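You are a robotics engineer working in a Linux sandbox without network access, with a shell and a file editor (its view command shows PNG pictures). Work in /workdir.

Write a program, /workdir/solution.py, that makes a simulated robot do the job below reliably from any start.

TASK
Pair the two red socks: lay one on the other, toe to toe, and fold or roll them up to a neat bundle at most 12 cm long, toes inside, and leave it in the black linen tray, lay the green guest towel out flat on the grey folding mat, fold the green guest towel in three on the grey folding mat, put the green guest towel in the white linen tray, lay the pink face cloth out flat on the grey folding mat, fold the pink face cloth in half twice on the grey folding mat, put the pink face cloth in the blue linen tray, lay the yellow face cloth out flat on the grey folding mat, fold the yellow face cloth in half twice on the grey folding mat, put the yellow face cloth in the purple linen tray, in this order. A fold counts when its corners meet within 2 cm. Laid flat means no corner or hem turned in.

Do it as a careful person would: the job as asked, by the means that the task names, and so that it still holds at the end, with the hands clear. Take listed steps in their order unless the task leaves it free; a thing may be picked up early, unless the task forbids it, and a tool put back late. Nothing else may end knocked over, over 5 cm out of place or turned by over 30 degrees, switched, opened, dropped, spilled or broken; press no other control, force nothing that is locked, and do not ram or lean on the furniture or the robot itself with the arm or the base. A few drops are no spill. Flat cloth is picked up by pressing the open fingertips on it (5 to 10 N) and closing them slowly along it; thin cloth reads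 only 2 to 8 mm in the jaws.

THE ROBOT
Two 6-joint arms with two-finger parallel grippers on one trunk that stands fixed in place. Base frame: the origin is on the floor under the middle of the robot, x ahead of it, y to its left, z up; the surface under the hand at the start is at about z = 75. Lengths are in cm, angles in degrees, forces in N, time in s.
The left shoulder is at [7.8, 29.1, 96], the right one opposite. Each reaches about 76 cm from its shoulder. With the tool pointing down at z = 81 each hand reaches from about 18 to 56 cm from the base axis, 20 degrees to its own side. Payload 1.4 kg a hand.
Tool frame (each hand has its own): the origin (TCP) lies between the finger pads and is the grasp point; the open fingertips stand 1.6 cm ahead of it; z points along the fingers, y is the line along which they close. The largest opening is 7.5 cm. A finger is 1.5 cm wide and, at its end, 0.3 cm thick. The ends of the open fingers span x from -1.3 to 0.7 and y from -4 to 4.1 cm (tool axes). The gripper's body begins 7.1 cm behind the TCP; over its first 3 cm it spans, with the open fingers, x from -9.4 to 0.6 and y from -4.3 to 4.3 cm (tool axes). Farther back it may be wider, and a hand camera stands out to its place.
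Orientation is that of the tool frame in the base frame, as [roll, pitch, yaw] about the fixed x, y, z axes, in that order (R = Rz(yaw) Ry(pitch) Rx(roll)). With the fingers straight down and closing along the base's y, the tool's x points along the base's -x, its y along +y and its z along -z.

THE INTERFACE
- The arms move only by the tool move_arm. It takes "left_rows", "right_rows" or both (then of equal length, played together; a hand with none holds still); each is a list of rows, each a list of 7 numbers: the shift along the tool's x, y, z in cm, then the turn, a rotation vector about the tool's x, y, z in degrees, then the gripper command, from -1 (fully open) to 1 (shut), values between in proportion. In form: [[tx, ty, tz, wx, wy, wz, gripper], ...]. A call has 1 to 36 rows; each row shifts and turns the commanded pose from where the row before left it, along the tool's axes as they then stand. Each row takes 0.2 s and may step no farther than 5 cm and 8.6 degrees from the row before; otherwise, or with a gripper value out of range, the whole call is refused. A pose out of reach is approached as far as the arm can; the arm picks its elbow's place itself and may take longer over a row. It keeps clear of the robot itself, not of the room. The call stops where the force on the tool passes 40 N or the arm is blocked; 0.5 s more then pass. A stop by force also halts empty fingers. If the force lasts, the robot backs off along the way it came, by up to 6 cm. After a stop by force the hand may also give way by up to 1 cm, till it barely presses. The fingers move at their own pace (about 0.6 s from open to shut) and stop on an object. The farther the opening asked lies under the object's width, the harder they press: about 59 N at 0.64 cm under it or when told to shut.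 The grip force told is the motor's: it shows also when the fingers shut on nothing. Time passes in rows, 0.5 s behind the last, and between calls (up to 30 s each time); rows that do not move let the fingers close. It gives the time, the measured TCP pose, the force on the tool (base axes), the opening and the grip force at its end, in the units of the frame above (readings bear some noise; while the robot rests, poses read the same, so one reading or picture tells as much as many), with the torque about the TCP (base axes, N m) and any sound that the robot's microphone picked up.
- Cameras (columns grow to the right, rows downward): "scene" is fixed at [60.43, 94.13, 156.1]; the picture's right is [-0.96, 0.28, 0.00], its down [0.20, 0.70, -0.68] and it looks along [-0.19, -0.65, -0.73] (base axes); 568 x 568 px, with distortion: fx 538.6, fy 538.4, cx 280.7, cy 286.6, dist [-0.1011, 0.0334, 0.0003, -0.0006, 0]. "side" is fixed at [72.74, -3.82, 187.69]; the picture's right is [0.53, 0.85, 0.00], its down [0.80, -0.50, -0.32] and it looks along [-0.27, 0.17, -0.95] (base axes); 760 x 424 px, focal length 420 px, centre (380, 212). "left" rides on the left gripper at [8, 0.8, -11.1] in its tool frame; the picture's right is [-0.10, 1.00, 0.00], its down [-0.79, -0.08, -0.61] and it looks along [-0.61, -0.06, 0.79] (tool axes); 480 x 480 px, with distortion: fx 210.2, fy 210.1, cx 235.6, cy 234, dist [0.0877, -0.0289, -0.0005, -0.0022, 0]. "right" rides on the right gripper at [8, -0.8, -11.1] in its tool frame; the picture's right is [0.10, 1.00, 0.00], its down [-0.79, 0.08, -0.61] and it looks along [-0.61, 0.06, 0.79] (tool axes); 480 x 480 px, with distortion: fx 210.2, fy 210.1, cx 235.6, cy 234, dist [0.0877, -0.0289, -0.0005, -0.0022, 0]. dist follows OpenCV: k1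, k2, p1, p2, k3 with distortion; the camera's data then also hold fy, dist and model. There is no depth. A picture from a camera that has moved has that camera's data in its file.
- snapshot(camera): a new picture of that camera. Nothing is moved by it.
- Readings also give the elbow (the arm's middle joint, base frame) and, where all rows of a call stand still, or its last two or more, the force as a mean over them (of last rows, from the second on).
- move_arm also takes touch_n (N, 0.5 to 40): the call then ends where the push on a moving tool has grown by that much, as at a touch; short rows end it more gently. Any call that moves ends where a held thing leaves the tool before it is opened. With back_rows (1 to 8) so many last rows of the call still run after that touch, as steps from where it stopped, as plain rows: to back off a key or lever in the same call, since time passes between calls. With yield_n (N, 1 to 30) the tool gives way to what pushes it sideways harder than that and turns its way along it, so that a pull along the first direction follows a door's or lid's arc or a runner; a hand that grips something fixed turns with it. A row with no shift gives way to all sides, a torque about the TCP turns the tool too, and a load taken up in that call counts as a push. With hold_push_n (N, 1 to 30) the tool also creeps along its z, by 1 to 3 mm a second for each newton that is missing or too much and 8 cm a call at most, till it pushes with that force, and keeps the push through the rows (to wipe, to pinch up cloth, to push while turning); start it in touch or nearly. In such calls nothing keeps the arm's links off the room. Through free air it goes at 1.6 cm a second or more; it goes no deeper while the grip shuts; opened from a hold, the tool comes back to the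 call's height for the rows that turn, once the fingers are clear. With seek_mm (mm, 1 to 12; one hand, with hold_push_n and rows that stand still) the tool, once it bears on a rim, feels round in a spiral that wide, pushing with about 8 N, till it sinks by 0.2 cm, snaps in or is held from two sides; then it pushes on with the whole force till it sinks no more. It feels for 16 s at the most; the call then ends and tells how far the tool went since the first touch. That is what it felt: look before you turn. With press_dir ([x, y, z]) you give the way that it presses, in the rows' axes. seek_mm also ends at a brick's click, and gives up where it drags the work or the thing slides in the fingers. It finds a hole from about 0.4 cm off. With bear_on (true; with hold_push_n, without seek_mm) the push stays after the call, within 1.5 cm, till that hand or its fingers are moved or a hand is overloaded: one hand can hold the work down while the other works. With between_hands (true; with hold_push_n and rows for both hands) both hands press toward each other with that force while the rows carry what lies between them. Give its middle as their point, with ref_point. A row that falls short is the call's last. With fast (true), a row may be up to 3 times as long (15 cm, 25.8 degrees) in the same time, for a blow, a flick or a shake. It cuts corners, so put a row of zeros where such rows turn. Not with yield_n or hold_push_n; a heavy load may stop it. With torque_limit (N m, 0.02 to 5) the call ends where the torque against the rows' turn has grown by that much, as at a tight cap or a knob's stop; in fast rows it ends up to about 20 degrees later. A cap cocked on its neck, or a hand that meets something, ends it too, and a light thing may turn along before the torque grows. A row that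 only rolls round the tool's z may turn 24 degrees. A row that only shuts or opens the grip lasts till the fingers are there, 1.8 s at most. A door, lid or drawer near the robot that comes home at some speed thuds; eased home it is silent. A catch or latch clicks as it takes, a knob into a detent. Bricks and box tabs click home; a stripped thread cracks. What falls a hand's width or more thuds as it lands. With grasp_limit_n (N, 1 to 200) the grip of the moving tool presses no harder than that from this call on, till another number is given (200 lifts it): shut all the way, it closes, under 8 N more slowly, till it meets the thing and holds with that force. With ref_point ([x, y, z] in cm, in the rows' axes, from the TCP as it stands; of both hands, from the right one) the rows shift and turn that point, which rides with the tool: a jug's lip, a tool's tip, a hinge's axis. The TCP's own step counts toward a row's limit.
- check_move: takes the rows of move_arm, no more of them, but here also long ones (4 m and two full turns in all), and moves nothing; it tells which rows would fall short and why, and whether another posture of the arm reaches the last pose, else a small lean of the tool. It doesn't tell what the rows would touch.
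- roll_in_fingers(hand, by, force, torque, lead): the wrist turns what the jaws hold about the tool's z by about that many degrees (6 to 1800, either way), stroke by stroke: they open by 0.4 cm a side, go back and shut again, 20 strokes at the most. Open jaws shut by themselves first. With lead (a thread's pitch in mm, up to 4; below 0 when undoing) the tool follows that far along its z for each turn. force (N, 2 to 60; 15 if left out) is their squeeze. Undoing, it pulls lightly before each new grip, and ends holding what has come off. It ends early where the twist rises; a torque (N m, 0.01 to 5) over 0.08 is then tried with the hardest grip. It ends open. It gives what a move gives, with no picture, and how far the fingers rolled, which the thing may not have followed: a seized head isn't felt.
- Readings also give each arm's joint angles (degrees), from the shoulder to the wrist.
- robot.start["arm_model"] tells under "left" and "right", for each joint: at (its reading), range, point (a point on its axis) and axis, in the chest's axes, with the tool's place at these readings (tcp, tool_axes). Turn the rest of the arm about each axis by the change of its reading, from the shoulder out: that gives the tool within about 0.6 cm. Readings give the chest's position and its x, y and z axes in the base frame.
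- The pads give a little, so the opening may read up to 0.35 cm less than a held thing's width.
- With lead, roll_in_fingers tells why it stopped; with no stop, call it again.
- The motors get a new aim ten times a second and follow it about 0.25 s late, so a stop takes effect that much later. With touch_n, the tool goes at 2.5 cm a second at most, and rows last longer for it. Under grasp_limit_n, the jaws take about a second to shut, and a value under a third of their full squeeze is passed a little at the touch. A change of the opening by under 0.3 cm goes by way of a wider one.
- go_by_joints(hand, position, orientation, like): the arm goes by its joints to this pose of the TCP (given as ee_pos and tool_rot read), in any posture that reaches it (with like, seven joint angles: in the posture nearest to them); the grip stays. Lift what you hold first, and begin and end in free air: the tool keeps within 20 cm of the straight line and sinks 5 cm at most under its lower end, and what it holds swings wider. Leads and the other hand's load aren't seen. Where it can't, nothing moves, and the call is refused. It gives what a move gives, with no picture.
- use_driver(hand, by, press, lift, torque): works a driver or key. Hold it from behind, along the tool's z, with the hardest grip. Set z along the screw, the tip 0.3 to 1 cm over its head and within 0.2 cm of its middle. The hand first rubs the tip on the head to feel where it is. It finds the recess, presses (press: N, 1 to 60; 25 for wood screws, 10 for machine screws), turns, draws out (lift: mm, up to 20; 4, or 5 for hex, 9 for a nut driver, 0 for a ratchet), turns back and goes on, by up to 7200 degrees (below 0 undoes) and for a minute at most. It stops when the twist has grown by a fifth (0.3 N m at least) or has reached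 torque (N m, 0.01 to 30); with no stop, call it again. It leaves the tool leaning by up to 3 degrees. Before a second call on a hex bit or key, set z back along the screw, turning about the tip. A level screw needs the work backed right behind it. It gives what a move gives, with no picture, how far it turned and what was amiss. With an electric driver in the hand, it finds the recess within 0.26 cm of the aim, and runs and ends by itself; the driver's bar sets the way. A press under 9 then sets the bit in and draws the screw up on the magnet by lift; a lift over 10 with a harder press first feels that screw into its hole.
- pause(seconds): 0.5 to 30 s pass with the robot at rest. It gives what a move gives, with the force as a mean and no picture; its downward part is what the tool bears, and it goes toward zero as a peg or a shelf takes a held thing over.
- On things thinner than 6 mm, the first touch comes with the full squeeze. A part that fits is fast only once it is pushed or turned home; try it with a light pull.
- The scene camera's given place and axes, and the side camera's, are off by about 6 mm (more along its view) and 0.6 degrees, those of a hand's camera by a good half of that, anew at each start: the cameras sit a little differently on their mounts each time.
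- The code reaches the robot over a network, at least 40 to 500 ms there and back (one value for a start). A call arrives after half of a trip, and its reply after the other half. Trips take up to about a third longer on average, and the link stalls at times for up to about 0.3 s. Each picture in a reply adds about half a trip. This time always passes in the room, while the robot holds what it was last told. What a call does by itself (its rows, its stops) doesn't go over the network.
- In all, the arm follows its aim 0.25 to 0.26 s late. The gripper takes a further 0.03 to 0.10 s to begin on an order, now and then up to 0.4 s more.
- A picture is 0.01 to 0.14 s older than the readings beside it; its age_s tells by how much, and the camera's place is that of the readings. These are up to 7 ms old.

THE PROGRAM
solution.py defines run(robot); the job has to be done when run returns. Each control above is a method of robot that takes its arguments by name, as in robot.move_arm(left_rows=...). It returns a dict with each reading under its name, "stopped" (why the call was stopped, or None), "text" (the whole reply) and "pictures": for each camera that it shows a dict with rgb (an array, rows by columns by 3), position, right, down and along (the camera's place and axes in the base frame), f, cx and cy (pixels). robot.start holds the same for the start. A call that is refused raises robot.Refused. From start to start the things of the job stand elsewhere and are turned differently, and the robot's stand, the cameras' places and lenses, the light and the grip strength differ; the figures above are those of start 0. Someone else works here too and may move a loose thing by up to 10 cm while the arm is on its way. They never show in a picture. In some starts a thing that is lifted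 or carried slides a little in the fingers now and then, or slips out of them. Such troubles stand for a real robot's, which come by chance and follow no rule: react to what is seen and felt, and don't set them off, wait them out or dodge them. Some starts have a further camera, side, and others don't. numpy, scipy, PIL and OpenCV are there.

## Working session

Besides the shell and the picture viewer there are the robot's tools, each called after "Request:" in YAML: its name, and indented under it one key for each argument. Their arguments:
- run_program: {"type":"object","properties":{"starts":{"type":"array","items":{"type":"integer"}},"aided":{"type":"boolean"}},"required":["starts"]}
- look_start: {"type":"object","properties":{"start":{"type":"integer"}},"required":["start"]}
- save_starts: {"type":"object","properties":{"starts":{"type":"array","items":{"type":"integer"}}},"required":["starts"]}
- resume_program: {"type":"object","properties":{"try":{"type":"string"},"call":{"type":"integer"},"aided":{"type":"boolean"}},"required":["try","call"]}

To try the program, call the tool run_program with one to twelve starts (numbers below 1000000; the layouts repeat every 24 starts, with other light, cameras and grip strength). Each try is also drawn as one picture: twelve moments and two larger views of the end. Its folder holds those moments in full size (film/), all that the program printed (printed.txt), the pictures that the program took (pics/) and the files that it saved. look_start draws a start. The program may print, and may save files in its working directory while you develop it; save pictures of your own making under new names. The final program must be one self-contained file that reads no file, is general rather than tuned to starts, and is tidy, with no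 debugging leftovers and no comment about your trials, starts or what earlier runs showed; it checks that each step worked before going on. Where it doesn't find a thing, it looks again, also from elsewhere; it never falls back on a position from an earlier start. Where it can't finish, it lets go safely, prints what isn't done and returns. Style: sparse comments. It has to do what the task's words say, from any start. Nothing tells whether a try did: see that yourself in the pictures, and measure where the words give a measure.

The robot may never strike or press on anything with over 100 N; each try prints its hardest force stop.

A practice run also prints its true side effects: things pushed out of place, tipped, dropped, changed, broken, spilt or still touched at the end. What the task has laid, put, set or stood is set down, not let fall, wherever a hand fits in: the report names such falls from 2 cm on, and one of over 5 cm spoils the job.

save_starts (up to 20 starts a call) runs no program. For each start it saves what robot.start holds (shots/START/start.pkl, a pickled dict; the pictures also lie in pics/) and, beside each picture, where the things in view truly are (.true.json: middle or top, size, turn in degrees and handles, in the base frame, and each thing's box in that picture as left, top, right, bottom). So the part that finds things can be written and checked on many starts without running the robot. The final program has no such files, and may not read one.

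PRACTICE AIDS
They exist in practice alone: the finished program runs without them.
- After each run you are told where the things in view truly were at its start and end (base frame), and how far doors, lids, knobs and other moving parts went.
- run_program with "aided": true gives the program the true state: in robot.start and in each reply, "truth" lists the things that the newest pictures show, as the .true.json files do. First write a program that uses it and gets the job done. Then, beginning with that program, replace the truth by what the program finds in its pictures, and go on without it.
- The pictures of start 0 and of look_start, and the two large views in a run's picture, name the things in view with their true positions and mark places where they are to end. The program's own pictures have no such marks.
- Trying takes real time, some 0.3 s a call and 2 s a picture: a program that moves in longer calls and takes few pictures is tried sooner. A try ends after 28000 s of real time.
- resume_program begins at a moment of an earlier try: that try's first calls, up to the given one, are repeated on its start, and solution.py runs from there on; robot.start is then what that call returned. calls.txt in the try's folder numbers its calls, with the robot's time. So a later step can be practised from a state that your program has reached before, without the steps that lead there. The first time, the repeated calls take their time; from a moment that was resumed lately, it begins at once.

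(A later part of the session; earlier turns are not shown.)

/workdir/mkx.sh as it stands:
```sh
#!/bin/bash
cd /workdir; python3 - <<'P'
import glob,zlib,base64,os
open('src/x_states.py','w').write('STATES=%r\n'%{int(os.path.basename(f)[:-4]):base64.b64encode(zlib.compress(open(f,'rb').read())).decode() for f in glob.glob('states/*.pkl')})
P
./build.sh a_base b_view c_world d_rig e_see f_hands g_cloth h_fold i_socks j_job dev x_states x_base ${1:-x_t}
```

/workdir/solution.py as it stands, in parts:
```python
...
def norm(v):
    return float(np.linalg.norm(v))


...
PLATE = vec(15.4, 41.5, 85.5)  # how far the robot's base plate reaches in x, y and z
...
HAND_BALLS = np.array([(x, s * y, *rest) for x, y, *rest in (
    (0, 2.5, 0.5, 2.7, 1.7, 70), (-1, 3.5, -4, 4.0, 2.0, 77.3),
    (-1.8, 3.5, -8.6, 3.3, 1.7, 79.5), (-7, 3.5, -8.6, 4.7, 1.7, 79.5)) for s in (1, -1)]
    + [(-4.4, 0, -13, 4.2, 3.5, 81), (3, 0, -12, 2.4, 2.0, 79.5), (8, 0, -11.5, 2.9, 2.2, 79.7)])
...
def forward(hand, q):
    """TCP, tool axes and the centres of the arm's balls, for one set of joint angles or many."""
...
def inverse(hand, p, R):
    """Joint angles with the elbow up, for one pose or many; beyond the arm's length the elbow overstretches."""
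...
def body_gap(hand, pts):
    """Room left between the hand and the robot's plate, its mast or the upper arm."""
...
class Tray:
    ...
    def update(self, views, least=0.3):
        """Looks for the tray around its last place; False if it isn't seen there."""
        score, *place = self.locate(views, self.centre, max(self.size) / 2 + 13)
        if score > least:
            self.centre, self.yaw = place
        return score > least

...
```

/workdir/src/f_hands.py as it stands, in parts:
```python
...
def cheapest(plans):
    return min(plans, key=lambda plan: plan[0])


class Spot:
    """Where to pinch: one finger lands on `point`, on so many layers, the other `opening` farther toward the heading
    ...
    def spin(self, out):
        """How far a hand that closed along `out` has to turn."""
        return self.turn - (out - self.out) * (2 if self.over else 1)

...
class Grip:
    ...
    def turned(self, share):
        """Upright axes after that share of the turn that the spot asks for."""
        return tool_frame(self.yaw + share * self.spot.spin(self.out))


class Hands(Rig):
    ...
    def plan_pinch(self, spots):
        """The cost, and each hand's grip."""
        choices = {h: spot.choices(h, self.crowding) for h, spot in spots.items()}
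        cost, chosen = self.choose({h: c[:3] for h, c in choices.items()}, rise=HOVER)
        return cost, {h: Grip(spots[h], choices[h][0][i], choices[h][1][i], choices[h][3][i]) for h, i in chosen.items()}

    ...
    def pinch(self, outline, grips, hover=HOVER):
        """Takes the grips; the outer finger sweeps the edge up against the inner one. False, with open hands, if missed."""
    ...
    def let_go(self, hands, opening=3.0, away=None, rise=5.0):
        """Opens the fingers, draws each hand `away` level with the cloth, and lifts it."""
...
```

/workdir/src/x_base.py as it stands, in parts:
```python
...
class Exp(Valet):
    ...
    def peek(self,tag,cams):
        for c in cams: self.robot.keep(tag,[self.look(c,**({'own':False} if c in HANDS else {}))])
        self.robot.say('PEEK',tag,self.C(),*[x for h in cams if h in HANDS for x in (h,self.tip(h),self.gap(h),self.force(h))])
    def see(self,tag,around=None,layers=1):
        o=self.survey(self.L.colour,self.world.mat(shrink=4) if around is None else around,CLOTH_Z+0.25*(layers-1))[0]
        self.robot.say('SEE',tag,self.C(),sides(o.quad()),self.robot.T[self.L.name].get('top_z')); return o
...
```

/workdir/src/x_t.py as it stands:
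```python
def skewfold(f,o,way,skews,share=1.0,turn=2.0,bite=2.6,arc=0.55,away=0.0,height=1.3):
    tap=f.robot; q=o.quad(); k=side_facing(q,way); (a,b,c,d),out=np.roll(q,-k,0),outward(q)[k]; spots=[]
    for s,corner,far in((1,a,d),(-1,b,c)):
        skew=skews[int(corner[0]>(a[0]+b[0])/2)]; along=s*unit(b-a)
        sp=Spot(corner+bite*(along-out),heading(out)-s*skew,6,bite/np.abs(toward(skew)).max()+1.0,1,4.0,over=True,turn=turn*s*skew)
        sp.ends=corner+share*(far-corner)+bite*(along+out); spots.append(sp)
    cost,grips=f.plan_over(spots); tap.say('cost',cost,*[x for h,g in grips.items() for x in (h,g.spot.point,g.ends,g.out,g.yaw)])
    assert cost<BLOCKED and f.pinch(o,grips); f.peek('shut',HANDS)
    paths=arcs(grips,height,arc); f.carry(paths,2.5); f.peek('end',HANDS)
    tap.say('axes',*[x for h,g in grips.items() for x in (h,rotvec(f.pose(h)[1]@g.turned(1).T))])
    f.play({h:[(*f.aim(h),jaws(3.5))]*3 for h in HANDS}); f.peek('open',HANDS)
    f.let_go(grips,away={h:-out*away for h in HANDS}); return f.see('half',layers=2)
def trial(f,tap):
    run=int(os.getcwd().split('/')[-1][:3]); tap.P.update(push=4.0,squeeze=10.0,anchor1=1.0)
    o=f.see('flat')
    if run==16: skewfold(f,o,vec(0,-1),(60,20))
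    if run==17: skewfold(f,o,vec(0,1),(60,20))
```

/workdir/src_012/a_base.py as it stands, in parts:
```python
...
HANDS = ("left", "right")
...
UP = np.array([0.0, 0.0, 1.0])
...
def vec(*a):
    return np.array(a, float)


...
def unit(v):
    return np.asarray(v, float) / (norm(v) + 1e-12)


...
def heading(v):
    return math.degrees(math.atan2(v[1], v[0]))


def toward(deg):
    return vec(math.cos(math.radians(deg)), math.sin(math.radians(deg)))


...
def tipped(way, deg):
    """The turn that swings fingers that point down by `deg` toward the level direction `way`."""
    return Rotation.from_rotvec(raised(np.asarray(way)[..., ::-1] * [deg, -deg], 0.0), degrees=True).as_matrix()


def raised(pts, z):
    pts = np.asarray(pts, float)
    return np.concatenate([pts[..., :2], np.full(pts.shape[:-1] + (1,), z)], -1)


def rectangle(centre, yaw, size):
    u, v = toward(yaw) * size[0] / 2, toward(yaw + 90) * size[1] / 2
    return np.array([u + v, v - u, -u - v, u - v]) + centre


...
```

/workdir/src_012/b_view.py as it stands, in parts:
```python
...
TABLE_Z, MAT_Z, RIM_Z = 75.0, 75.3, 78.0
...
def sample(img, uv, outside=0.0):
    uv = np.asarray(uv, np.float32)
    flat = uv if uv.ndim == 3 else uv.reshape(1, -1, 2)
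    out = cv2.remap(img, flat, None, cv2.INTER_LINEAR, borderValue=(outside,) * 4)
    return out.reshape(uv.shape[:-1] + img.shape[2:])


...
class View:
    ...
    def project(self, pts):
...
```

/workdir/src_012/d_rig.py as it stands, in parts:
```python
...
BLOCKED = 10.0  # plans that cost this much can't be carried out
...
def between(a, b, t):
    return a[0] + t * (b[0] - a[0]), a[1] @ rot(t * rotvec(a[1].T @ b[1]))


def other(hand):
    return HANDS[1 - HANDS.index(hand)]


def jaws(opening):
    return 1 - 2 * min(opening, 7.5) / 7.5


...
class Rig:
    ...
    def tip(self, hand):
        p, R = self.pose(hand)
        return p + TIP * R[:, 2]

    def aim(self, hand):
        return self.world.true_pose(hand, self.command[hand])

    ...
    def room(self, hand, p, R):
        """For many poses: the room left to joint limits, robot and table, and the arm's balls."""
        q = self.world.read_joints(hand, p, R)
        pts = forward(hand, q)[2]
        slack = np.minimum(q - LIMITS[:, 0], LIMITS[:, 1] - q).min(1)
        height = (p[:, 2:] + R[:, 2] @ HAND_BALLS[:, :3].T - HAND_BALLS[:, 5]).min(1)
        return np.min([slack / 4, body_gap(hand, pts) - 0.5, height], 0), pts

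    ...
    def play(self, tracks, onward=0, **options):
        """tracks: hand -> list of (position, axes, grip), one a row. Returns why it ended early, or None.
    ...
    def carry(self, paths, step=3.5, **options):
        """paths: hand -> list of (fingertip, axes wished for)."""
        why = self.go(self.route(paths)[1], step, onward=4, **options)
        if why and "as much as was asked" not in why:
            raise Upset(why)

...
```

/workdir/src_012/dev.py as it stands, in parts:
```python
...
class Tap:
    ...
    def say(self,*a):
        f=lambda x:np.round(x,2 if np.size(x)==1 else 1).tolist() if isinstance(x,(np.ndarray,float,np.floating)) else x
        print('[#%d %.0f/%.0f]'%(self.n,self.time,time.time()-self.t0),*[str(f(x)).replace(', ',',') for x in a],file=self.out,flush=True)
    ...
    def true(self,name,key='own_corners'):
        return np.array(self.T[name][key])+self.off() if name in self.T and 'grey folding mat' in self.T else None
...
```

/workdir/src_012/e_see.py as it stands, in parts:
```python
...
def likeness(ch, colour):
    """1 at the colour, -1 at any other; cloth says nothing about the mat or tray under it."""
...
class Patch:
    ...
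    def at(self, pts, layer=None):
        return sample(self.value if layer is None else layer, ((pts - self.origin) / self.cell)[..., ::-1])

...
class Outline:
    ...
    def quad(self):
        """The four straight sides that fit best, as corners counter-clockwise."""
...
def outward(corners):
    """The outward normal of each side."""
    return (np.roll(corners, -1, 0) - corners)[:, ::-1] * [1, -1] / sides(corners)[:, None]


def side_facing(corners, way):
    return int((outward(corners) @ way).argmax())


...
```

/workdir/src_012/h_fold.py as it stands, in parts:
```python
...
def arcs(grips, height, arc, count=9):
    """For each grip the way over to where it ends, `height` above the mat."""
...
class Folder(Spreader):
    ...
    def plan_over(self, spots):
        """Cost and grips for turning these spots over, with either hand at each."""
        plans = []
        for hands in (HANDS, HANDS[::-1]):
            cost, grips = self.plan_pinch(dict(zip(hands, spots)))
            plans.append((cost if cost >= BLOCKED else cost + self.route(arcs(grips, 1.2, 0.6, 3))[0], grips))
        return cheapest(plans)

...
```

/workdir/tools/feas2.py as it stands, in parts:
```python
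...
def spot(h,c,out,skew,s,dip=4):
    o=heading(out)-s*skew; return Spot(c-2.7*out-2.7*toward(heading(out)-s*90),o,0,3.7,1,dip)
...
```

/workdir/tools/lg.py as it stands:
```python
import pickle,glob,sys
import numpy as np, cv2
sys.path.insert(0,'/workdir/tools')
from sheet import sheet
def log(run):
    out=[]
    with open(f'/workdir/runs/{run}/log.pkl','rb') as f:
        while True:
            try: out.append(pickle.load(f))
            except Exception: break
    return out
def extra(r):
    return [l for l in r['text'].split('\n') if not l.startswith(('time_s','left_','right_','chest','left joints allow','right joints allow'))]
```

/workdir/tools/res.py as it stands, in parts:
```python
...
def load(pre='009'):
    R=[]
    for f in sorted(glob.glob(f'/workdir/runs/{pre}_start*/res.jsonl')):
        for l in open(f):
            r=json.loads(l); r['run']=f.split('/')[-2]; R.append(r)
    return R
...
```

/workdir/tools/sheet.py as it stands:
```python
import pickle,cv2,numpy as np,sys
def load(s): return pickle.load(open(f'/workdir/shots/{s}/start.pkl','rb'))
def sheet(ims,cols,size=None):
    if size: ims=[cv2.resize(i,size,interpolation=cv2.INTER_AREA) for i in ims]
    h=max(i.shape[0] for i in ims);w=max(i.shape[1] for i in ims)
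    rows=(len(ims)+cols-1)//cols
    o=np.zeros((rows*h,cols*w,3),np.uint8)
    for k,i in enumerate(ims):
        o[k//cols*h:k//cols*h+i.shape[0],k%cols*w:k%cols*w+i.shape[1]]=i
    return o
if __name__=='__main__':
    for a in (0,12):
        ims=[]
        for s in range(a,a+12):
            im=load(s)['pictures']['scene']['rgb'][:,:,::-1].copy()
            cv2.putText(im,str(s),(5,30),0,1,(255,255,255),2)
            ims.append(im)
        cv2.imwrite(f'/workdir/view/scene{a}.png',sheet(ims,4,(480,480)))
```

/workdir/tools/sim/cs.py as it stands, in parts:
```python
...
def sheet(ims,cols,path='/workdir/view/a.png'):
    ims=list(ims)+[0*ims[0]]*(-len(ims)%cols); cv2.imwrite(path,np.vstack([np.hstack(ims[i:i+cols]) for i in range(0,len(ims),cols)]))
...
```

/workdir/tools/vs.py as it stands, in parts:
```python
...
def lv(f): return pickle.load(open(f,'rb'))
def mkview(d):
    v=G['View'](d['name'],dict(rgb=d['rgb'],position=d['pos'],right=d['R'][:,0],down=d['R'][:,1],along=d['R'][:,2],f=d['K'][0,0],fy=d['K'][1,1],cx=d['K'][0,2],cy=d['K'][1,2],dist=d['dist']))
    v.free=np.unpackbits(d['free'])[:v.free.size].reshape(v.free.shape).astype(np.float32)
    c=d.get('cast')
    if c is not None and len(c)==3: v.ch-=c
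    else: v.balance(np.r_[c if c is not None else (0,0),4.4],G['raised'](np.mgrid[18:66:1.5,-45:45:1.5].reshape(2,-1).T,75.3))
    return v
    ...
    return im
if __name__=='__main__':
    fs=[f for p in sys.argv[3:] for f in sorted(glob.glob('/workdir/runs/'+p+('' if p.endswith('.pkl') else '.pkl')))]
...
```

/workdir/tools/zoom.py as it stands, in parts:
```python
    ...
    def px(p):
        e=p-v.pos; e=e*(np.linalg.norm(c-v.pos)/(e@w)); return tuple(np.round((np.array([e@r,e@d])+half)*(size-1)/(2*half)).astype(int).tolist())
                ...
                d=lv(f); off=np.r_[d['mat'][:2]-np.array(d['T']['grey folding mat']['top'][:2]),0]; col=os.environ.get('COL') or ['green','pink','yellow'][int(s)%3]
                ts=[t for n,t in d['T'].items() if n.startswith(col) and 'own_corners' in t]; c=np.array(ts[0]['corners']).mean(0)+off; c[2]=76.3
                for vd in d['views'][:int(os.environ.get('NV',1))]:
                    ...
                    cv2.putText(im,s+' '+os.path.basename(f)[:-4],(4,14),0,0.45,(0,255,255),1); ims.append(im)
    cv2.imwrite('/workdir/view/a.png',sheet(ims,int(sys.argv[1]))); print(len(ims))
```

```bash
cd /workdir; export OMP_NUM_THREADS=1; cat > /tmp/h.py <<'E'
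import sys,re,glob; sys.path.insert(0,'/workdir/tools')
from lg import log
import numpy as np
G={}; exec(open('/workdir/solution.py').read(),G); globals().update(G)
from lg import log
for run in [p.split('/')[-1] for p in sorted(glob.glob('/workdir/runs/0*_*'))]:
    try: L=log(run)
    except Exception as e: continue
    for i,(name,kw,r,t) in enumerate(L):
        if name=='move_arm' and "robot's body" in r['text']:
            for l in r['text'].split('\n'):
                if "robot's body" not in l: continue
                h='left' if l.startswith('left') else 'right'
                p=np.array(r[h+'_ee_pos']); R=Rotation.from_euler('xyz',r[h+'_tool_rot'],degrees=True).as_matrix(); q=inverse(h,p,R); pts=forward(h,q)[2]
                own=pts[:len(HAND_BALLS)]; over=np.abs(own)-PLATE; g=np.linalg.norm(np.maximum(over,0),axis=-1)+np.minimum(over.max(-1),0)-HAND_BALLS[:,3]
                print(run,i+1,h,p.round(1),q.round(),'gap %.1f'%body_gap(h,pts[None])[0],g.argmin(),own[g.argmin()].round(1),l[-32:])
E
python3 /tmp/h.py | tail -22
```

```text
004_start17 36 right [ 22.5 -36.4  94.7] [-19. -36. 137.  54.  95.  11.] gap 1.1 1 [ 21.4 -38.7  94.3] short by 0.6 cm and 2.0 degrees)
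005_start10 17 right [24.8 -7.2 81.6] [ 58.  20. 121.  41.  90. -74.] gap 0.6 6 [17.7 -4.2 90.2] short by 1.3 cm and 6.0 degrees)
005_start10 19 right [24.7 -7.2 81.5] [ 59.  20. 121.  41.  90. -73.] gap 0.5 6 [17.6 -4.2 90.2] short by 1.3 cm and 2.0 degrees)
005_start13 20 right [23.1 -5.8 82.8] [ 62.  20. 118.  44.  89. -66.] gap 0.7 2 [19.9 -7.1 86.9] hort by 3.3 cm and 14.0 degrees)
005_start13 22 right [23.1 -5.7 82.7] [ 62.  20. 118.  44.  89. -66.] gap 0.6 2 [19.9 -7.1 86.8] short by 1.6 cm and 5.0 degrees)
005_start13 23 right [23.1 -5.7 82.7] [ 62.  20. 118.  44.  89. -67.] gap 0.7 2 [19.9 -7.1 86.8] short by 0.4 cm and 1.0 degrees)
005_start13 26 right [25.4  8.4 82.3] [  69.   29.  108.   30.   91. -112.] gap -0.3 6 [17.8  3.2 89.2] short by 1.1 cm and 6.0 degrees)
005_start14 17 right [23.5 -6.7 82.7] [ 60.  16. 123.  39.  89. -67.] gap 0.8 2 [20.1 -8.2 86.7] hort by 2.7 cm and 13.0 degrees)
005_start14 19 right [23.4 -6.8 81.7] [ 61.  17. 125.  37.  89. -70.] gap 0.3 6 [16.3 -4.1 90.5] short by 0.3 cm and 1.0 degrees)
005_start14 22 right [26.5  7.3 82.7] [  67.   23.  121.   13.   91. -113.] gap -0.8 6 [18.3  1.2 88.1] short by 0.4 cm and 3.0 degrees)
005_start18 20 right [23.  -5.4 82.9] [ 62.  21. 116.  44.  90. -54.] gap 0.3 2 [19.5 -6.  86.9] hort by 3.4 cm and 15.0 degrees)
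005_start18 22 right [22.8 -5.6 81.9] [ 63.  21. 118.  41.  90. -58.] gap -0.1 2 [19.3 -6.5 85.9] short by 0.5 cm and 2.0 degrees)
005_start18 23 right [22.8 -5.7 81.9] [ 63.  21. 118.  41.  90. -58.] gap -0.1 2 [19.2 -6.5 85.9] short by 0.4 cm and 1.0 degrees)
005_start6 17 right [23.  -5.6 82.4] [ 61.  20. 117.  44.  86. -65.] gap 0.6 2 [19.9 -6.8 86.7] hort by 2.7 cm and 13.0 degrees)
005_start6 19 right [22.9 -5.7 81.8] [ 61.  21. 119.  42.  86. -66.] gap 0.4 2 [19.8 -7.1 86. ] short by 0.6 cm and 1.0 degrees)
007_start5 159 right [25.4 -0.3 78.7] [  56.   30.  112.   40.   75. -110.] gap 0.9 6 [20.  -3.1 88.6] short by 0.6 cm and 0.0 degrees)
009_start50 418 left [24.   1.8 78.7] [ 48.  23. 126.  24.  57. -94.] gap 0.9 7 [19.8  5.1 89. ] short by 0.8 cm and 0.0 degrees)
012_start74 486 left [23.1 -1.3 79.5] [ 51.  20. 134.   1.  55. -63.] gap 1.0 7 [19.   1.5 90. ] short by 0.7 cm and 0.0 degrees)
016_start76 8 left [ 23.  -11.6  79.4] [69. 50. 74. 47. 94.  3.] gap 0.5 3 [ 19.9 -13.5  83.4] short by 0.3 cm and 0.0 degrees)
```

```bash
cd /workdir; sed -i 's/body_gap(hand, pts) - 0.5/body_gap(hand, pts) - 1.2/' src/d_rig.py; python3 - <<'E'
s=open('/workdir/src/x_t.py').read(); s=s[:s.index('def trial')]
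s=s.replace("away=0.0,height=1.3):","away=0.0,height=1.3,tuck=0.0):").replace("bite*(along+out);","bite*(along+out)+vec(0,tuck);").replace("f.peek('shut',HANDS)","f.peek('shut',[])").replace("f.peek('end',HANDS)","f.peek('end',[])").replace("f.peek('open',HANDS)","f.peek('open',[])")
s+='''
def order(C,way,crease):
    C=np.array(C); i=np.argsort(C[:,:2]@way); lo,hi=i[:2],i[2:]; lo=lo[np.argsort(C[lo,2])]; hi=hi[np.argsort(-C[hi,2])]; return np.r_[lo,hi]
def rel(f,tag,idx,way,crease,*tips):
    C=f.C()[idx]; B=np.array([at(-way,0),at(-crease,0),UP]); o=at(C[0],75.3)
    f.robot.say('REL',tag,'L1',C[0],'L2 L3 L4 tip',*[B@(p-o) for p in list(C[1:])+list(tips)],'max %.1f'%np.linalg.norm(C[:,None,:2]-C[:,:2],axis=-1).max())
def fold2(f,o,way,crease,inset,skew,dip,bite,lip,height,tilt=0,away=0,arc=0.6,anchor=1.0,squeeze=10.0):
    tap=f.robot; tap.P.update(anchor=anchor,squeeze=squeeze); q=o.quad(); k=side_facing(q,way); (a,b,c,d),out=np.roll(q,-k,0),outward(q)[k]
    s,corner,far=min(((1,a,d),(-1,b,c)),key=lambda t:t[1]@crease); along=s*unit(b-a); idx=order(f.C(),way,crease); way,crease=out,along; rel(f,'before',idx,way,crease,f.C()[idx[2]])
    sp=Spot(corner+inset*along-bite*out,heading(out)-s*skew,5,bite/np.abs(toward(skew)).max()+lip,2,dip,over=True,turn=2*s*skew); sp.ends=far+inset*along+bite*out
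    cost,grips=f.plan_over([sp]); (h,g),=grips.items(); tap.say('cost',cost,h,g.spot.point,g.ends,g.out,g.yaw)
    assert cost<BLOCKED and f.pinch(o,grips); rel(f,'shut',idx,way,crease,f.tip(h)); f.peek('shut',[h])
    path=arcs(grips,height,arc)[h]; n=len(path); path=[(p,tipped(-toward(g.out+sp.spin(g.out)),-tilt*(i+1)/n)@R) for i,(p,R) in enumerate(path)]
    f.carry({h:path[:5]},2.5); rel(f,'top',idx,way,crease,f.tip(h))
    f.carry({h:path[5:]},2.0); rel(f,'end',idx,way,crease,f.tip(h)); f.peek('end',[h])
    f.play({h:[(*f.aim(h),jaws(4.0))]*3}); rel(f,'open',idx,way,crease,f.tip(h)); f.peek('open',[h])
    f.let_go(grips,away={h:-out*away}); o=f.see('quarter',rectangle(far+6*along+6*out,0,(14,14)),4); rel(f,'quarter',idx,way,crease); return o,idx,way,crease
def lift(f,o,idx,way,crease,inset,dip,bite,lip,keep,squeeze=14.0,side=None):
    tap=f.robot; tap.P.update(anchor=1.0,squeeze=squeeze); q=o.quad(); k=side_facing(q,-way if side is None else side); (a,b,c,d),out=np.roll(q,-k,0),outward(q)[k]
    s,corner=min(((1,a),(-1,b)),key=lambda t:t[1]@(crease+way)); along=s*unit(b-a)
    sp=Spot(corner+inset*along-bite*out,heading(out),5,bite+lip,4,dip); cost,grips=cheapest([f.plan_pinch({h:sp}) for h in HANDS]); (h,g),=grips.items(); tap.say('cost',cost,h,g.spot.point,g.yaw)
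    assert cost<BLOCKED and f.pinch(o,grips); rel(f,'shut',idx,way,crease,f.tip(h)); f.peek('shut',[h])
    R=tipped(-out,keep)@g.turned(0); back=at(-out,0); hang=12.5-bite
    f.carry({h:[(g.tip+(0.6*back+UP)*hang*t,between((g.tip,g.axes),(g.tip,R),t)[1]) for t in(0.3,0.6,0.9)]+[(g.tip+0.6*back*hang+UP*(hang+6),R)]},3.0); rel(f,'hang',idx,way,crease,f.tip(h)); f.peek('hang',[other(h),'scene'])
    tap.say('foot',f.robot.true(f.L.name,'corners'),f.tip(h))
    end=at(g.tip+at(along,0)*4,MAT_Z+1.6); run,fall=-back*hang,UP*(hang-1)
    f.carry({h:[(end-run+UP*(hang+4),R)]+[(end-run*(1-t-0.3*t*(1-t))+fall*(1-t+0.3*t*(1-t)),R) for t in np.linspace(0,1,6)]},2.0); rel(f,'laid',idx,way,crease,f.tip(h))
    f.let_go(grips,2.0,away={h:out*(bite+0.5)*(keep>0)}); o2=f.see('stowed',o.pts+4*along,4); rel(f,'stowed',idx,way,crease); tap.say('bias',(o2.centre-o.centre-4*along)@out,(o2.centre-o.centre-4*along)@along); return o2
def trial(f,tap):
    run=int(os.getcwd().split('/')[-1][:3]); tap.P.update(push=4.0,squeeze=10.0,anchor1=1.0)
    o=f.see('flat'); o=skewfold(f,o,vec(1,0),(10,10),away=3.0); way,crease=vec(0,-1),vec(1,0)
    if run==18: r=fold2(f,o,way,crease,3.0,0,18,2.7,1.0,1.9,away=3); lift(f,*r,4.5,45,3.5,1.0,0)
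    if run==19: r=fold2(f,o,way,crease,4.0,0,42,2.2,0.8,2.2,tilt=35,away=3); lift(f,*r,4.5,45,3.5,1.0,40)
'''
open('/workdir/src/x_t.py','w').write(s)
E
./mkx.sh
```

```text
(no output)
```

Request:
resume_program:
  try: "012_start76"
  call: 66
  aided: true

```text
start 76: the program ran to its end; ended at 197 s after 27 calls; force stops 0; side effects: none; picture: runs/018_start76/film.png
truly, at the start (base frame, cm): linen sock top [70.8, 25.8, 75.4], turned -108.0 degrees; red sock middle [26.4, -6.8, 75.7], its own corners (two of the hem, then the upper outer ends) [[18.1, -18.8, 75.8], [32.3, -9.7, 75.8], [31.0, 7.7, 75.8], [25.4, 6.9, 76.0]], the middle of its top edge [25.0, -9.3, 75.4], 100% lying open; red sock middle [43.8, -9.3, 75.7], its own corners (two of the hem, then the upper outer ends) [[38.0, -22.6, 75.8], [50.2, -11.1, 75.8], [45.6, 5.8, 75.8], [40.2, 4.0, 76.0]], the middle of its top edge [42.9, -12.0, 75.4], 100% lying open; green guest towel middle [59.7, 0.3, 77.1], its own corners [[61.7, 6.8, 75.3], [69.2, 0.7, 75.7], [52.6, -10.5, 75.4], [47.9, 8.1, 75.6]], 31% lying open; grey folding mat top [34.0, -7.8, 75.3], turned 90.0 degrees; linen towel top [33.0, 23.7, 75.4], turned -90.0 degrees; pink face cloth middle [39.0, -41.2, 76.9], its own corners [[33.3, -33.3, 75.9], [36.5, -42.2, 75.3], [33.0, -51.6, 75.1], [38.4, -31.2, 75.4]], 33% lying open; linen pink top [26.0, 41.4, 75.4], turned -90.0 degrees; yellow face cloth middle [57.6, -28.4, 76.8], its own corners [[66.7, -23.5, 75.5], [63.3, -33.5, 75.3], [57.2, -40.6, 75.3], [59.4, -19.1, 75.3]], 33% lying open; linen yellow top [43.7, 41.6, 75.4], turned -91.0 degrees; white linen tray middle [33.0, 23.7, 76.5], turned -90.0 degrees; blue linen tray middle [26.0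, 41.4, 76.5], turned -90.0 degrees; purple linen tray middle [43.7, 41.6, 76.5], turned -91.0 degrees
truly, at the end (base frame, cm): linen sock top [70.8, 25.8, 75.4], turned -108.0 degrees; red sock middle [69.9, 25.4, 77.0], its own corners (two of the hem, then the upper outer ends) [[69.6, 26.1, 76.6], [64.5, 27.8, 76.9], [68.9, 28.9, 75.9], [68.7, 24.2, 75.9]], the middle of its top edge [66.9, 22.2, 75.7], 34% lying open; red sock middle [69.5, 25.7, 77.0], its own corners (two of the hem, then the upper outer ends) [[72.0, 25.5, 77.0], [66.4, 29.4, 77.2], [69.0, 28.8, 75.5], [68.6, 23.2, 75.5]], the middle of its top edge [65.7, 22.7, 77.3], 40% lying open; green guest towel middle [59.6, 0.3, 77.0], its own corners [[61.7, 6.8, 75.3], [69.2, 0.7, 75.8], [52.6, -10.5, 75.4], [47.2, 7.9, 75.6]], 32% lying open; grey folding mat top [34.0, -7.8, 75.3], turned 90.0 degrees; linen towel top [33.0, 23.7, 75.4], turned -90.0 degrees; pink face cloth middle [29.4, 5.7, 76.7], its own corners [[23.8, 12.4, 77.5], [25.1, 10.6, 77.5], [25.2, 12.4, 75.6], [23.3, 12.3, 76.9]], 27% lying open; linen pink top [26.0, 41.4, 75.4], turned -90.0 degrees; yellow face cloth middle [57.6, -28.4, 76.8], its own corners [[66.7, -23.5, 75.5], [63.3, -33.5, 75.3], [57.2, -40.6, 75.3], [59.4, -19.1, 75.3]], 33% lying open; linen yellow top [43.7, 41.6, 75.4], turned -91.0 degrees; white linen tray middle [33.0, 23.7, 76.5], turned -90.0 degrees; blue linen tray middle [26.0, 41.4, 76.5], turned -90.0 degrees
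```

Request:
resume_program:
  try: "012_start76"
  call: 66
  aided: true

```text
start 76: the program ran to its end; ended at 189 s after 20 calls; force stops 1, the hardest at 40 N; side effects: none; picture: runs/019_start76/film.png
truly, at the start (base frame, cm): linen sock top [70.8, 25.8, 75.4], turned -108.0 degrees; red sock middle [26.4, -6.8, 75.7], its own corners (two of the hem, then the upper outer ends) [[18.1, -18.8, 75.8], [32.3, -9.7, 75.8], [31.0, 7.7, 75.8], [25.4, 6.9, 76.0]], the middle of its top edge [25.0, -9.3, 75.4], 100% lying open; red sock middle [43.8, -9.3, 75.7], its own corners (two of the hem, then the upper outer ends) [[38.0, -22.6, 75.8], [50.2, -11.1, 75.8], [45.6, 5.8, 75.8], [40.2, 4.0, 76.0]], the middle of its top edge [42.9, -12.0, 75.4], 100% lying open; green guest towel middle [59.7, 0.3, 77.1], its own corners [[61.7, 6.8, 75.3], [69.2, 0.7, 75.7], [52.6, -10.5, 75.4], [47.9, 8.1, 75.6]], 31% lying open; grey folding mat top [34.0, -7.8, 75.3], turned 90.0 degrees; linen towel top [33.0, 23.7, 75.4], turned -90.0 degrees; pink face cloth middle [39.0, -41.2, 76.9], its own corners [[33.3, -33.3, 75.9], [36.5, -42.2, 75.3], [33.0, -51.6, 75.1], [38.4, -31.2, 75.4]], 33% lying open; linen pink top [26.0, 41.4, 75.4], turned -90.0 degrees; yellow face cloth middle [57.6, -28.4, 76.8], its own corners [[66.7, -23.5, 75.5], [63.3, -33.5, 75.3], [57.2, -40.6, 75.3], [59.4, -19.1, 75.3]], 33% lying open; linen yellow top [43.7, 41.6, 75.4], turned -91.0 degrees; white linen tray middle [33.0, 23.7, 76.5], turned -90.0 degrees; blue linen tray middle [26.0, 41.4, 76.5], turned -90.0 degrees; purple linen tray middle [43.7, 41.6, 76.5], turned -91.0 degrees
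truly, at the end (base frame, cm): linen sock top [70.8, 25.8, 75.4], turned -108.0 degrees; red sock middle [69.9, 25.4, 77.0], its own corners (two of the hem, then the upper outer ends) [[69.6, 26.1, 76.6], [64.5, 27.8, 76.9], [68.9, 28.9, 75.9], [68.7, 24.2, 75.9]], the middle of its top edge [66.9, 22.2, 75.7], 34% lying open; red sock middle [69.5, 25.7, 77.0], its own corners (two of the hem, then the upper outer ends) [[72.0, 25.5, 77.0], [66.4, 29.4, 77.2], [69.0, 28.8, 75.5], [68.6, 23.2, 75.5]], the middle of its top edge [65.7, 22.7, 77.3], 40% lying open; green guest towel middle [59.7, 0.3, 77.0], its own corners [[61.7, 6.8, 75.3], [69.2, 0.7, 75.7], [52.6, -10.5, 75.4], [47.9, 8.0, 75.6]], 31% lying open; grey folding mat top [34.0, -7.8, 75.3], turned 90.0 degrees; linen towel top [33.0, 23.7, 75.4], turned -90.0 degrees; pink face cloth middle [29.3, 0.1, 76.0], its own corners [[21.2, -10.6, 76.8], [22.9, -11.3, 75.9], [25.8, 12.3, 75.6], [24.4, 11.8, 78.0]], 53% lying open; linen pink top [26.0, 41.4, 75.4], turned -90.0 degrees; yellow face cloth middle [57.6, -28.4, 76.8], its own corners [[66.7, -23.5, 75.5], [63.3, -33.5, 75.3], [57.2, -40.6, 75.3], [59.4, -19.1, 75.3]], 33% lying open; linen yellow top [43.7, 41.6, 75.4], turned -91.0 degrees; blue linen tray middle [26.0, 41.4, 76.5], turned -90.0 degrees; address label middle [37.5, 58.0, 82.5], turned -90.0 degrees; label feeder middle [40.1, 58.0, 78.7], turned -90.0 degrees; purple linen tray middle [43.7, 41.6, 76.5], turned -91.0 degrees; white linen tray middle [33.0, 23.7, 76.5], turned -90.0 degrees; red tape gun middle [35.3, 72.9, 77.9], turned 2.0 degrees
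```

```bash
cd /workdir; cat runs/01[89]*/say.txt | grep -v -e close -e PEEK -e axes -e 'down' -e 'SEE flat' | cut -c1-230
```

```text
[#4 153/12] cost 8.85 right [45.2,-10.8] [25.8,-9.4] -11.57 78.43 left [45.8,8.5] [26.7,9.9] 8.43 -81.57
[#9 165/51] shut [45.6,-10.7,75.6] [0.5,-0.2,4.5] 0.52 12.4 [46.4,8.7,76.5] [2.4,0.2,5.2] 1.26 8.2
[#14 176/88] SEE half [[21.1,-10.8,76.7],[22.9,-11.5,75.9],[24.7,12.5,75.6],[23.4,12.0,77.8]] [24.1,13.1,25.9,12.7] 77.8
[#14 176/88] REL before L1 [24.7,12.5,75.6] L2 L3 L4 tip [-0.6,1.2,2.5] [-23.6,1.1,1.4] [-24.1,-0.8,0.6] [-23.6,1.1,1.4] max 24.1
[#14 176/88] cost 0.29 right [24.8,-9.1] [26.2,9.6] -96.2 -6.2
[#18 185/109] shut [24.7,-8.7,76.1] [1.8,-1.4,5.8] 0.5 12.7
[#18 185/109] REL shut L1 [24.7,12.5,75.6] L2 L3 L4 tip [-0.5,1.2,2.5] [-21.8,0.8,2.5] [-21.5,-0.9,1.1] [-21.1,-2.3,0.8] max 21.8
[#20 187/120] REL top L1 [24.7,12.5,75.6] L2 L3 L4 tip [-0.5,1.2,2.5] [-10.0,1.5,7.9] [-10.5,-0.5,7.0] [-10.3,-1.9,7.1] max 10.5
[#21 189/128] REL end L1 [24.7,12.5,75.7] L2 L3 L4 tip [-0.6,1.9,1.6] [-2.7,1.8,3.0] [-3.2,-0.2,2.2] [-2.8,-1.4,2.4] max 3.4
[#23 190/135] REL open L1 [24.6,12.5,75.6] L2 L3 L4 tip [-0.6,1.7,2.0] [-1.7,1.5,3.7] [-3.6,-0.3,3.0] [-2.8,-1.6,2.2] max 3.6
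[#27 197/152] SEE quarter [[23.2,12.5,77.5],[24.5,10.7,77.5],[24.6,12.5,75.6],[22.7,12.4,76.9]] [12.6,12.5,13.1,12.9] 80.6
[#27 197/152] REL quarter L1 [24.6,12.5,75.6] L2 L3 L4 tip [-0.3,1.9,1.6] [-0.2,1.4,2.2] [-1.8,-0.1,2.2] max 2.5
[#27 197/152] cost 10.09 left [27.0,9.1] -0.49
[#27 197/152] ABORT e 1899,in run
    try: trial(f,tap)
         ~~~~~^^^^^^^
  File "solution.py",line 1946,in trial
    if run==18: r=fold2(f,o,way,crease,3.0,0,18,2.7,1.0,1.9,away=3); lift(f,*r,4.5,45,3.5,1.0,0)
                                                                     ~~~~^^^^^^^^^^^^^^^^^^^^^^^
  File "solution.py",line 1936,in lift
    assert cost<BLOCKED and f.pinch(o,grips); rel(f,'shut',idx,way,crease,f.tip(h)); f.peek('shut',[h])
           ^^^^^^^^^^^^^^^^^^^^^^^^^^^^^^^^^
AssertionError

[#4 153/11] cost 8.84 right [45.3,-10.8] [25.8,-9.4] -11.41 78.59 left [45.7,8.5] [26.7,9.9] 8.59 -81.41
[#9 162/31]    ! stopped in row 1 (left hand): the held thing left the tool; the commanded pose is now the measured one
[#10 167/47] shut [45.6,-10.8,75.6] [0.8,0.1,5.2] 0.49 12.9 [46.4,8.7,76.4] [1.9,0.5,4.5] 1.32 5.8
[#15 179/89] SEE half [[20.7,-10.5,76.8],[22.4,-11.2,75.9],[25.4,12.4,75.6],[23.9,12.0,78.0]] [24.0,13.0,25.9,13.0] 78.0
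[#15 179/89] REL before L1 [25.4,12.4,75.6] L2 L3 L4 tip [-0.6,1.4,2.7] [-23.3,1.5,1.5] [-23.8,-0.3,0.6] [-23.3,1.5,1.5] max 23.8
[#15 179/89] cost 0.5 right [25.2,-9.5] [27.3,10.0] -92.95 -2.95
[#19 186/103]    ! stopped in row 7 (right hand): the force on the tool passed its limit at 40 N (the readings are from after the stop); the commanded pose is now the measured one
[#19 186/103] shut [25.0,-10.3,76.9] [-0.5,-0.8,1.8] 3.3 0.0
[#20 188/110] ABORT on.py",line 1899,in run
    try: trial(f,tap)
         ~~~~~^^^^^^^
  File "solution.py",line 1947,in trial
    if run==19: r=fold2(f,o,way,crease,4.0,0,42,2.2,0.8,2.2,tilt=35,away=3); lift(f,*r,4.5,45,3.5,1.0,40)
                  ~~~~~^^^^^^^^^^^^^^^^^^^^^^^^^^^^^^^^^^^^^^^^^^^^^^^^^^^^
  File "solution.py",line 1926,in fold2
    assert cost<BLOCKED and f.pinch(o,grips); rel(f,'shut',idx,way,crease,f.tip(h)); f.peek('shut',[h])
           ^^^^^^^^^^^^^^^^^^^^^^^^^^^^^^^^^
AssertionError
```

```bash
cd /workdir; ls runs/018*/v | tr '\n' ' '; python3 - <<'E'
import sys; sys.path.insert(0,'/workdir/tools')
from zoom import *
ims=[]
for f,ids,half in (('018_start76/v/004*',(0,1),4),('018_start76/v/004*',(2,3),4),('018_start76/v/006*',(0,1),4),('018_start76/v/007*',(2,3),5),('018_start76/v/009*',(0,1,2,3),4),('017_start74/v/010*',(0,3),4),('017_start74/v/010*',(1,2),4),('013_start74/v/012*',(0,1),4)):
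    for p in glob.glob('/workdir/runs/'+f):
        d=lv(p); off=np.r_[d['mat'][:2]-np.array(d['T']['grey folding mat']['top'][:2]),0]; t=[t for n,t in d['T'].items() if n.startswith('pink' if '76' in f else 'yellow') and 'own_corners' in t][0]
        C=np.array(t['own_corners'])+off; im,px=aim(mkview(d['views'][0]),C[list(ids)].mean(0),half,300)
        for j in ids: cv2.circle(im,px(C[j]),2,[(255,0,0),(0,0,0),(255,255,255),(255,0,255)][j],1)
        cv2.putText(im,p[-14:-4],(4,14),0,0.45,(0,255,255),1); ims.append(im)
cv2.imwrite('/workdir/view/a.png',sheet(ims,4))
E
```

```text
001_pink.pkl 002_close.pkl 003_close.pkl 004_pink.pkl 005_close.pkl 006_shut.pkl 007_end.pkl 008_open.pkl 009_pink.pkl 
```

View /workdir/view/a.png

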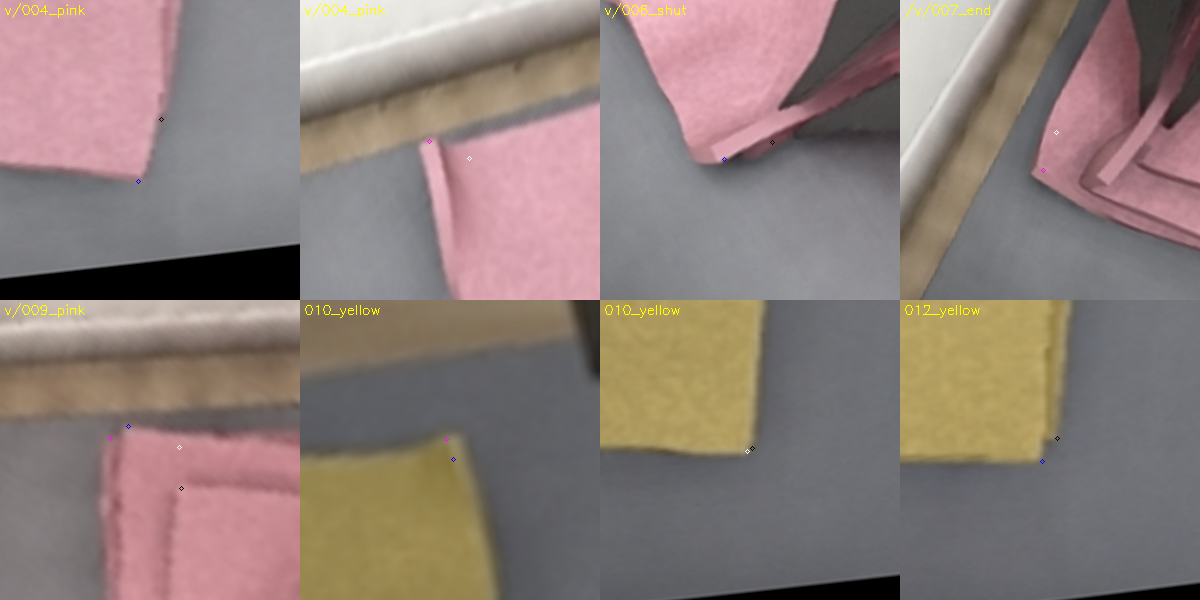

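```bash
cd /workdir; export OMP_NUM_THREADS=1; sed -n 1,22p tools/vs.py | cut -c1-220; cat > tools/hem.py <<'E'
"""cases of folded corners with truth"""
import sys; sys.path.insert(0,'/workdir/tools')
from vs import *
import json
globals().update({k:v for k,v in G.items() if not k.startswith('__')})
def cases(pre,stages):
    for f in sorted(glob.glob(f'/workdir/runs/{pre}_start*/res.jsonl')):
        for l in open(f):
            r=json.loads(l)
            if r['what'] in stages and r.get('C') and r['misfit']<1.6 and 'green' not in r['name']:
                p=glob.glob(f[:-9]+'v/%03d_*'%r['k'])[0]; C=np.array(r['C']); q=np.array(r['quad'])
                for k in range(4):
                    near=C[np.linalg.norm(C[:,:2]-q[k],axis=1)<5.5]
                    if len(near)==(2 if 'half' in r['what'] else 4): yield r,p,q,k,near
if __name__=='__main__':
    ims=[]
    for r,p,q,k,near in list(cases('012',sys.argv[1].split(',')))[::int(sys.argv[2])][:28]:
        v=mkview(lv(p)['views'][0]); u,w=unit(q[(k+1)%4]-q[k]),unit(q[k-1]-q[k]); z=76.3 if len(near)==2 else 77.2
        g=np.indices((170,170)).transpose(1,2,0)*0.06-1.2; P=raised(q[k]+g[...,:1]*u+g[...,1:]*w,z)
        a=np.log(v.rgb.astype(np.float32).sum(2)+12); s=cv2.remap(a,v.project(P).astype(np.float32),None,cv2.INTER_CUBIC)
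        im=np.clip(200+(s-np.median(s[60:,60:]))*420,0,255).astype(np.uint8); im=cv2.cvtColor(im,cv2.COLOR_GRAY2BGR)
        for c in near:
            c2=v.pos+(c-v.pos)*(z-v.pos[2])/(c[2]-v.pos[2]); ab=np.linalg.solve(np.c_[u,w],c2[:2]-q[k])
            cv2.circle(im,tuple(((ab[::-1]+1.2)/0.06).astype(int).tolist()),3,(0,0,255) if c[2]==near[:,2].max() else (255,100,0),1)
        cv2.putText(im,'%d:%d z%.1f'%(r['no'],r['k'],near[:,2].max()-75.3),(40,165),0,0.4,(0,120,0),1); ims.append(im)
    cv2.imwrite('/workdir/view/a.png',sheet(ims,7))
E
python3 tools/hem.py quarter,nudge_quarter 1
```

```text
"""vs.py COLS SIZE globs...: sheet of kept views; TOP=half (cm) draws them from above around the outline"""
import pickle,glob,sys,cv2,numpy as np,os
sys.path.insert(0,'/workdir/tools')
from sheet import sheet
G={}
exec(''.join(open(f'/workdir/src/{n}.py').read()+'\n' for n in 'a_base b_view c_world d_rig e_see'.split()),G)
def lv(f): return pickle.load(open(f,'rb'))
def mkview(d):
    v=G['View'](d['name'],dict(rgb=d['rgb'],position=d['pos'],right=d['R'][:,0],down=d['R'][:,1],along=d['R'][:,2],f=d['K'][0,0],fy=d['K'][1,1],cx=d['K'][0,2],cy=d['K'][1,2],dist=d['dist']))
    v.free=np.unpackbits(d['free'])[:v.free.size].reshape(v.free.shape).astype(np.float32)
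    c=d.get('cast')
    if c is not None and len(c)==3: v.ch-=c
    else: v.balance(np.r_[c if c is not None else (0,0),4.4],G['raised'](np.mgrid[18:66:1.5,-45:45:1.5].reshape(2,-1).T,75.3))
    return v
def top(views,centre,half,size,z=75.7):
    g=np.indices((size,size)).transpose(1,2,0)*(2*half/(size-1)); grid=G['raised'](centre+half-g,z)
    out=np.zeros((size,size,3),np.uint8); best=np.zeros((size,size))
    for v in views:
        uv=v.project(grid); w=(G['sample'](np.ones_like(v.free),uv)>0.99)*(0.01+(G['sample'](v.free,uv)>0.99))*(v.K[0,0]*(v.pos[2]-z)/((grid-v.pos)**2).sum(-1))
        im=cv2.remap(v.rgb,uv.astype(np.float32),None,cv2.INTER_CUBIC); m=w>best; out[m]=im[m][:,::-1]; best=np.maximum(best,w)
    return out,lambda p:tuple(np.round((centre+half-np.array(p)[:2])[::-1]*(size-1)/(2*half)).astype(int).tolist())
def pic(f,size=None,half=None):
```

View /workdir/view/a.png

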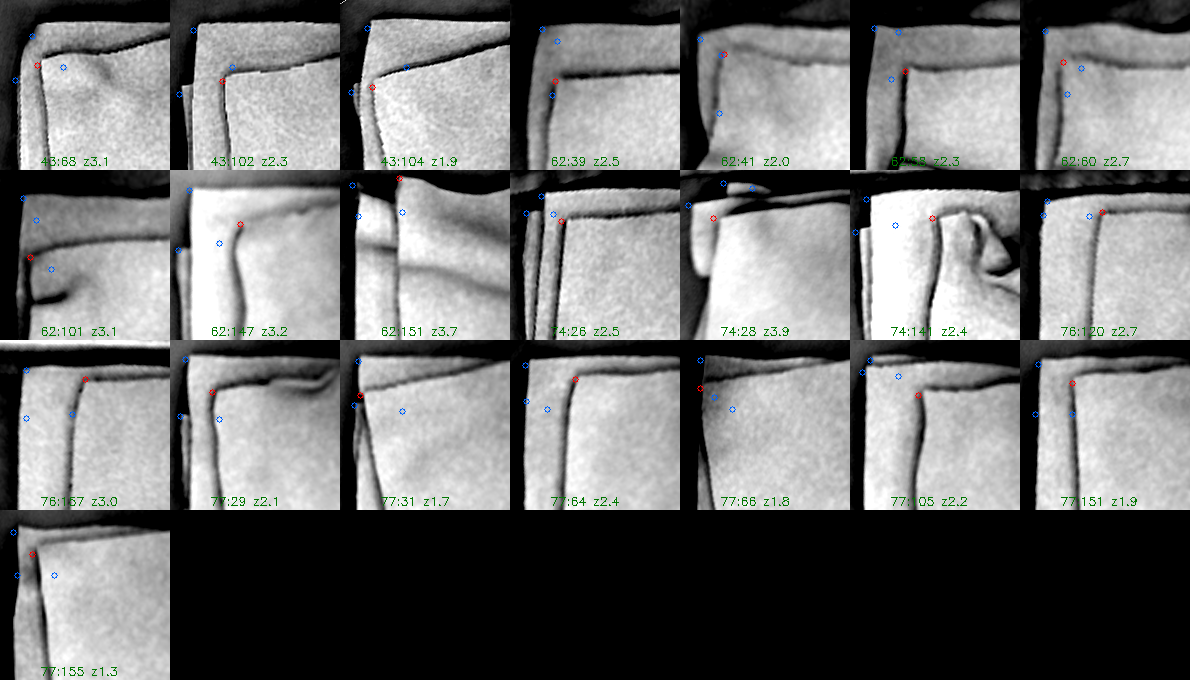

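```bash
cd /workdir; export OMP_NUM_THREADS=1; cat > /tmp/top.py <<'E'
def top_corner(view, colour, quad, k, z, LEVEL=0.5, THR=0.62, LEN=45):
    """Where the top layer ends at corner k, by the shadows under its hems; and how rumpled it lies there."""
    axes, cell, margin = np.array([unit(quad[(k + s) % 4] - quad[k]) for s in (1, -1)]), 0.1, 12
    grid = quad[k] + cell * (np.indices((115, 115)).transpose(1, 2, 0) - margin) @ axes
    uv = view.project(raised(grid, z))
    shade = sample(np.log(view.rgb.sum(2, dtype=np.float32) + 12), uv)
    off = likeness(sample(view.ch, uv), colour) < 0.2
    runs, lines = [], 0
    for axis in (0, 1):
        dark = ndimage.gaussian_filter(shade, np.roll((1.5, 2.5), axis), order=np.roll((2, 0), axis))
        noise = np.median(np.abs(dark[~off])) * 1.5
        edge = np.maximum(np.clip(dark / (LEVEL*0.01+3*noise) , 0, 1), off).astype(np.float32)
        edge = ndimage.maximum_filter1d(edge, 3, axis)
        lines = np.maximum(lines, edge)
        best = 0
        for slope in np.arange(-0.3, 0.31, 0.05):
            ray = cv2.line(np.zeros((2 * LEN + 1,) * 2, np.float32), (LEN, LEN), (2 * LEN, LEN + round(slope * LEN)), 1.0)
            best = np.maximum(best, cv2.filter2D(edge, -1, (ray.T if axis else ray) / ray.sum()))
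        runs.append(best)
    score = np.minimum(*runs)[:62, :62]
    depth = np.indices(score.shape).sum(0)
    i, j = np.unravel_index(np.argmax((score > THR) * (depth + 25 * score)), score.shape)
    ripple = float((lines[i + 8:i + 45, j + 8:j + 45] > 0.9).mean())
    return grid[i, j], ripple, (shade, lines, i, j)
E
cat > tools/hem2.py <<'E'
from hem import *
exec(open('/tmp/top.py').read())
D=[(r,mkview(lv(p)['views'][0]),q,k,near) for r,p,q,k,near in cases('012',('half','nudge_half','iron_half','quarter','nudge_quarter','iron_quarter','stowed'))]
print(len(D))
def ev(**kw):
    out=[]
    for r,v,q,k,near in D:
        z=76.4 if len(near)==2 else 77.3
        p,rip,dbg=top_corner(v,r['name'].split()[0],q,k,z,**kw); c=near[near[:,2].argmax()]; c2=v.pos+(c-v.pos)*(z-v.pos[2])/(c[2]-v.pos[2])
        out.append((norm(p-c2[:2]),rip,dbg,r,c[2]-75.3,(p-c2[:2])@unit(q.mean(0)-q[k])))
    return out
for kw in (dict(),dict(LEVEL=0.2),dict(LEVEL=1),dict(THR=0.5),dict(THR=0.75),dict(LEN=30),dict(LEN=30,THR=0.8,LEVEL=0.2),dict(LEN=45,THR=0.8,LEVEL=0.1)):
    e=np.array([o[0] for o in ev(**kw)]); print(kw,np.round(np.quantile(e,(.5,.75,.9)),2),(e>0.8).sum())
o=sorted(ev(),key=lambda o:-o[0]); ims=[]; print('bias',np.median([x[5] for x in o]))
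for e,rip,(s,l,i,j),r,z,_ in o[:21]:
    im=cv2.cvtColor(np.clip(200+(s-np.median(s[40:,40:]))*420,0,255).astype(np.uint8),cv2.COLOR_GRAY2BGR); im[l>0.9,0]=60; im=cv2.resize(im,(170,170)); cv2.circle(im,(int(j*1.48),int(i*1.48)),4,(0,0,255),1)
    cv2.putText(im,'%d:%d e%.1f z%.1f r%.2f'%(r['no'],r['k'],e,z,rip),(2,165),0,0.38,(0,120,0),1); ims.append(im)
cv2.imwrite('/workdir/view/a.png',sheet(ims,7))
E
cd tools; python3 hem2.py
```

```text
108
{} [0.55 1.05 2.75] 37
{'LEVEL': 0.2} [0.62 1.14 3.18] 42
{'LEVEL': 1} [0.53 1.03 2.54] 35
{'THR': 0.5} [0.9  1.61 3.91] 57
{'THR': 0.75} [0.47 0.87 2.54] 28
{'LEN': 30} [0.55 2.77 4.66] 44
{'LEN': 30, 'THR': 0.8, 'LEVEL': 0.2} [0.42 0.74 2.6 ] 26
{'LEN': 45, 'THR': 0.8, 'LEVEL': 0.1} [0.48 0.87 2.6 ] 29
bias 0.1894944454710598
```

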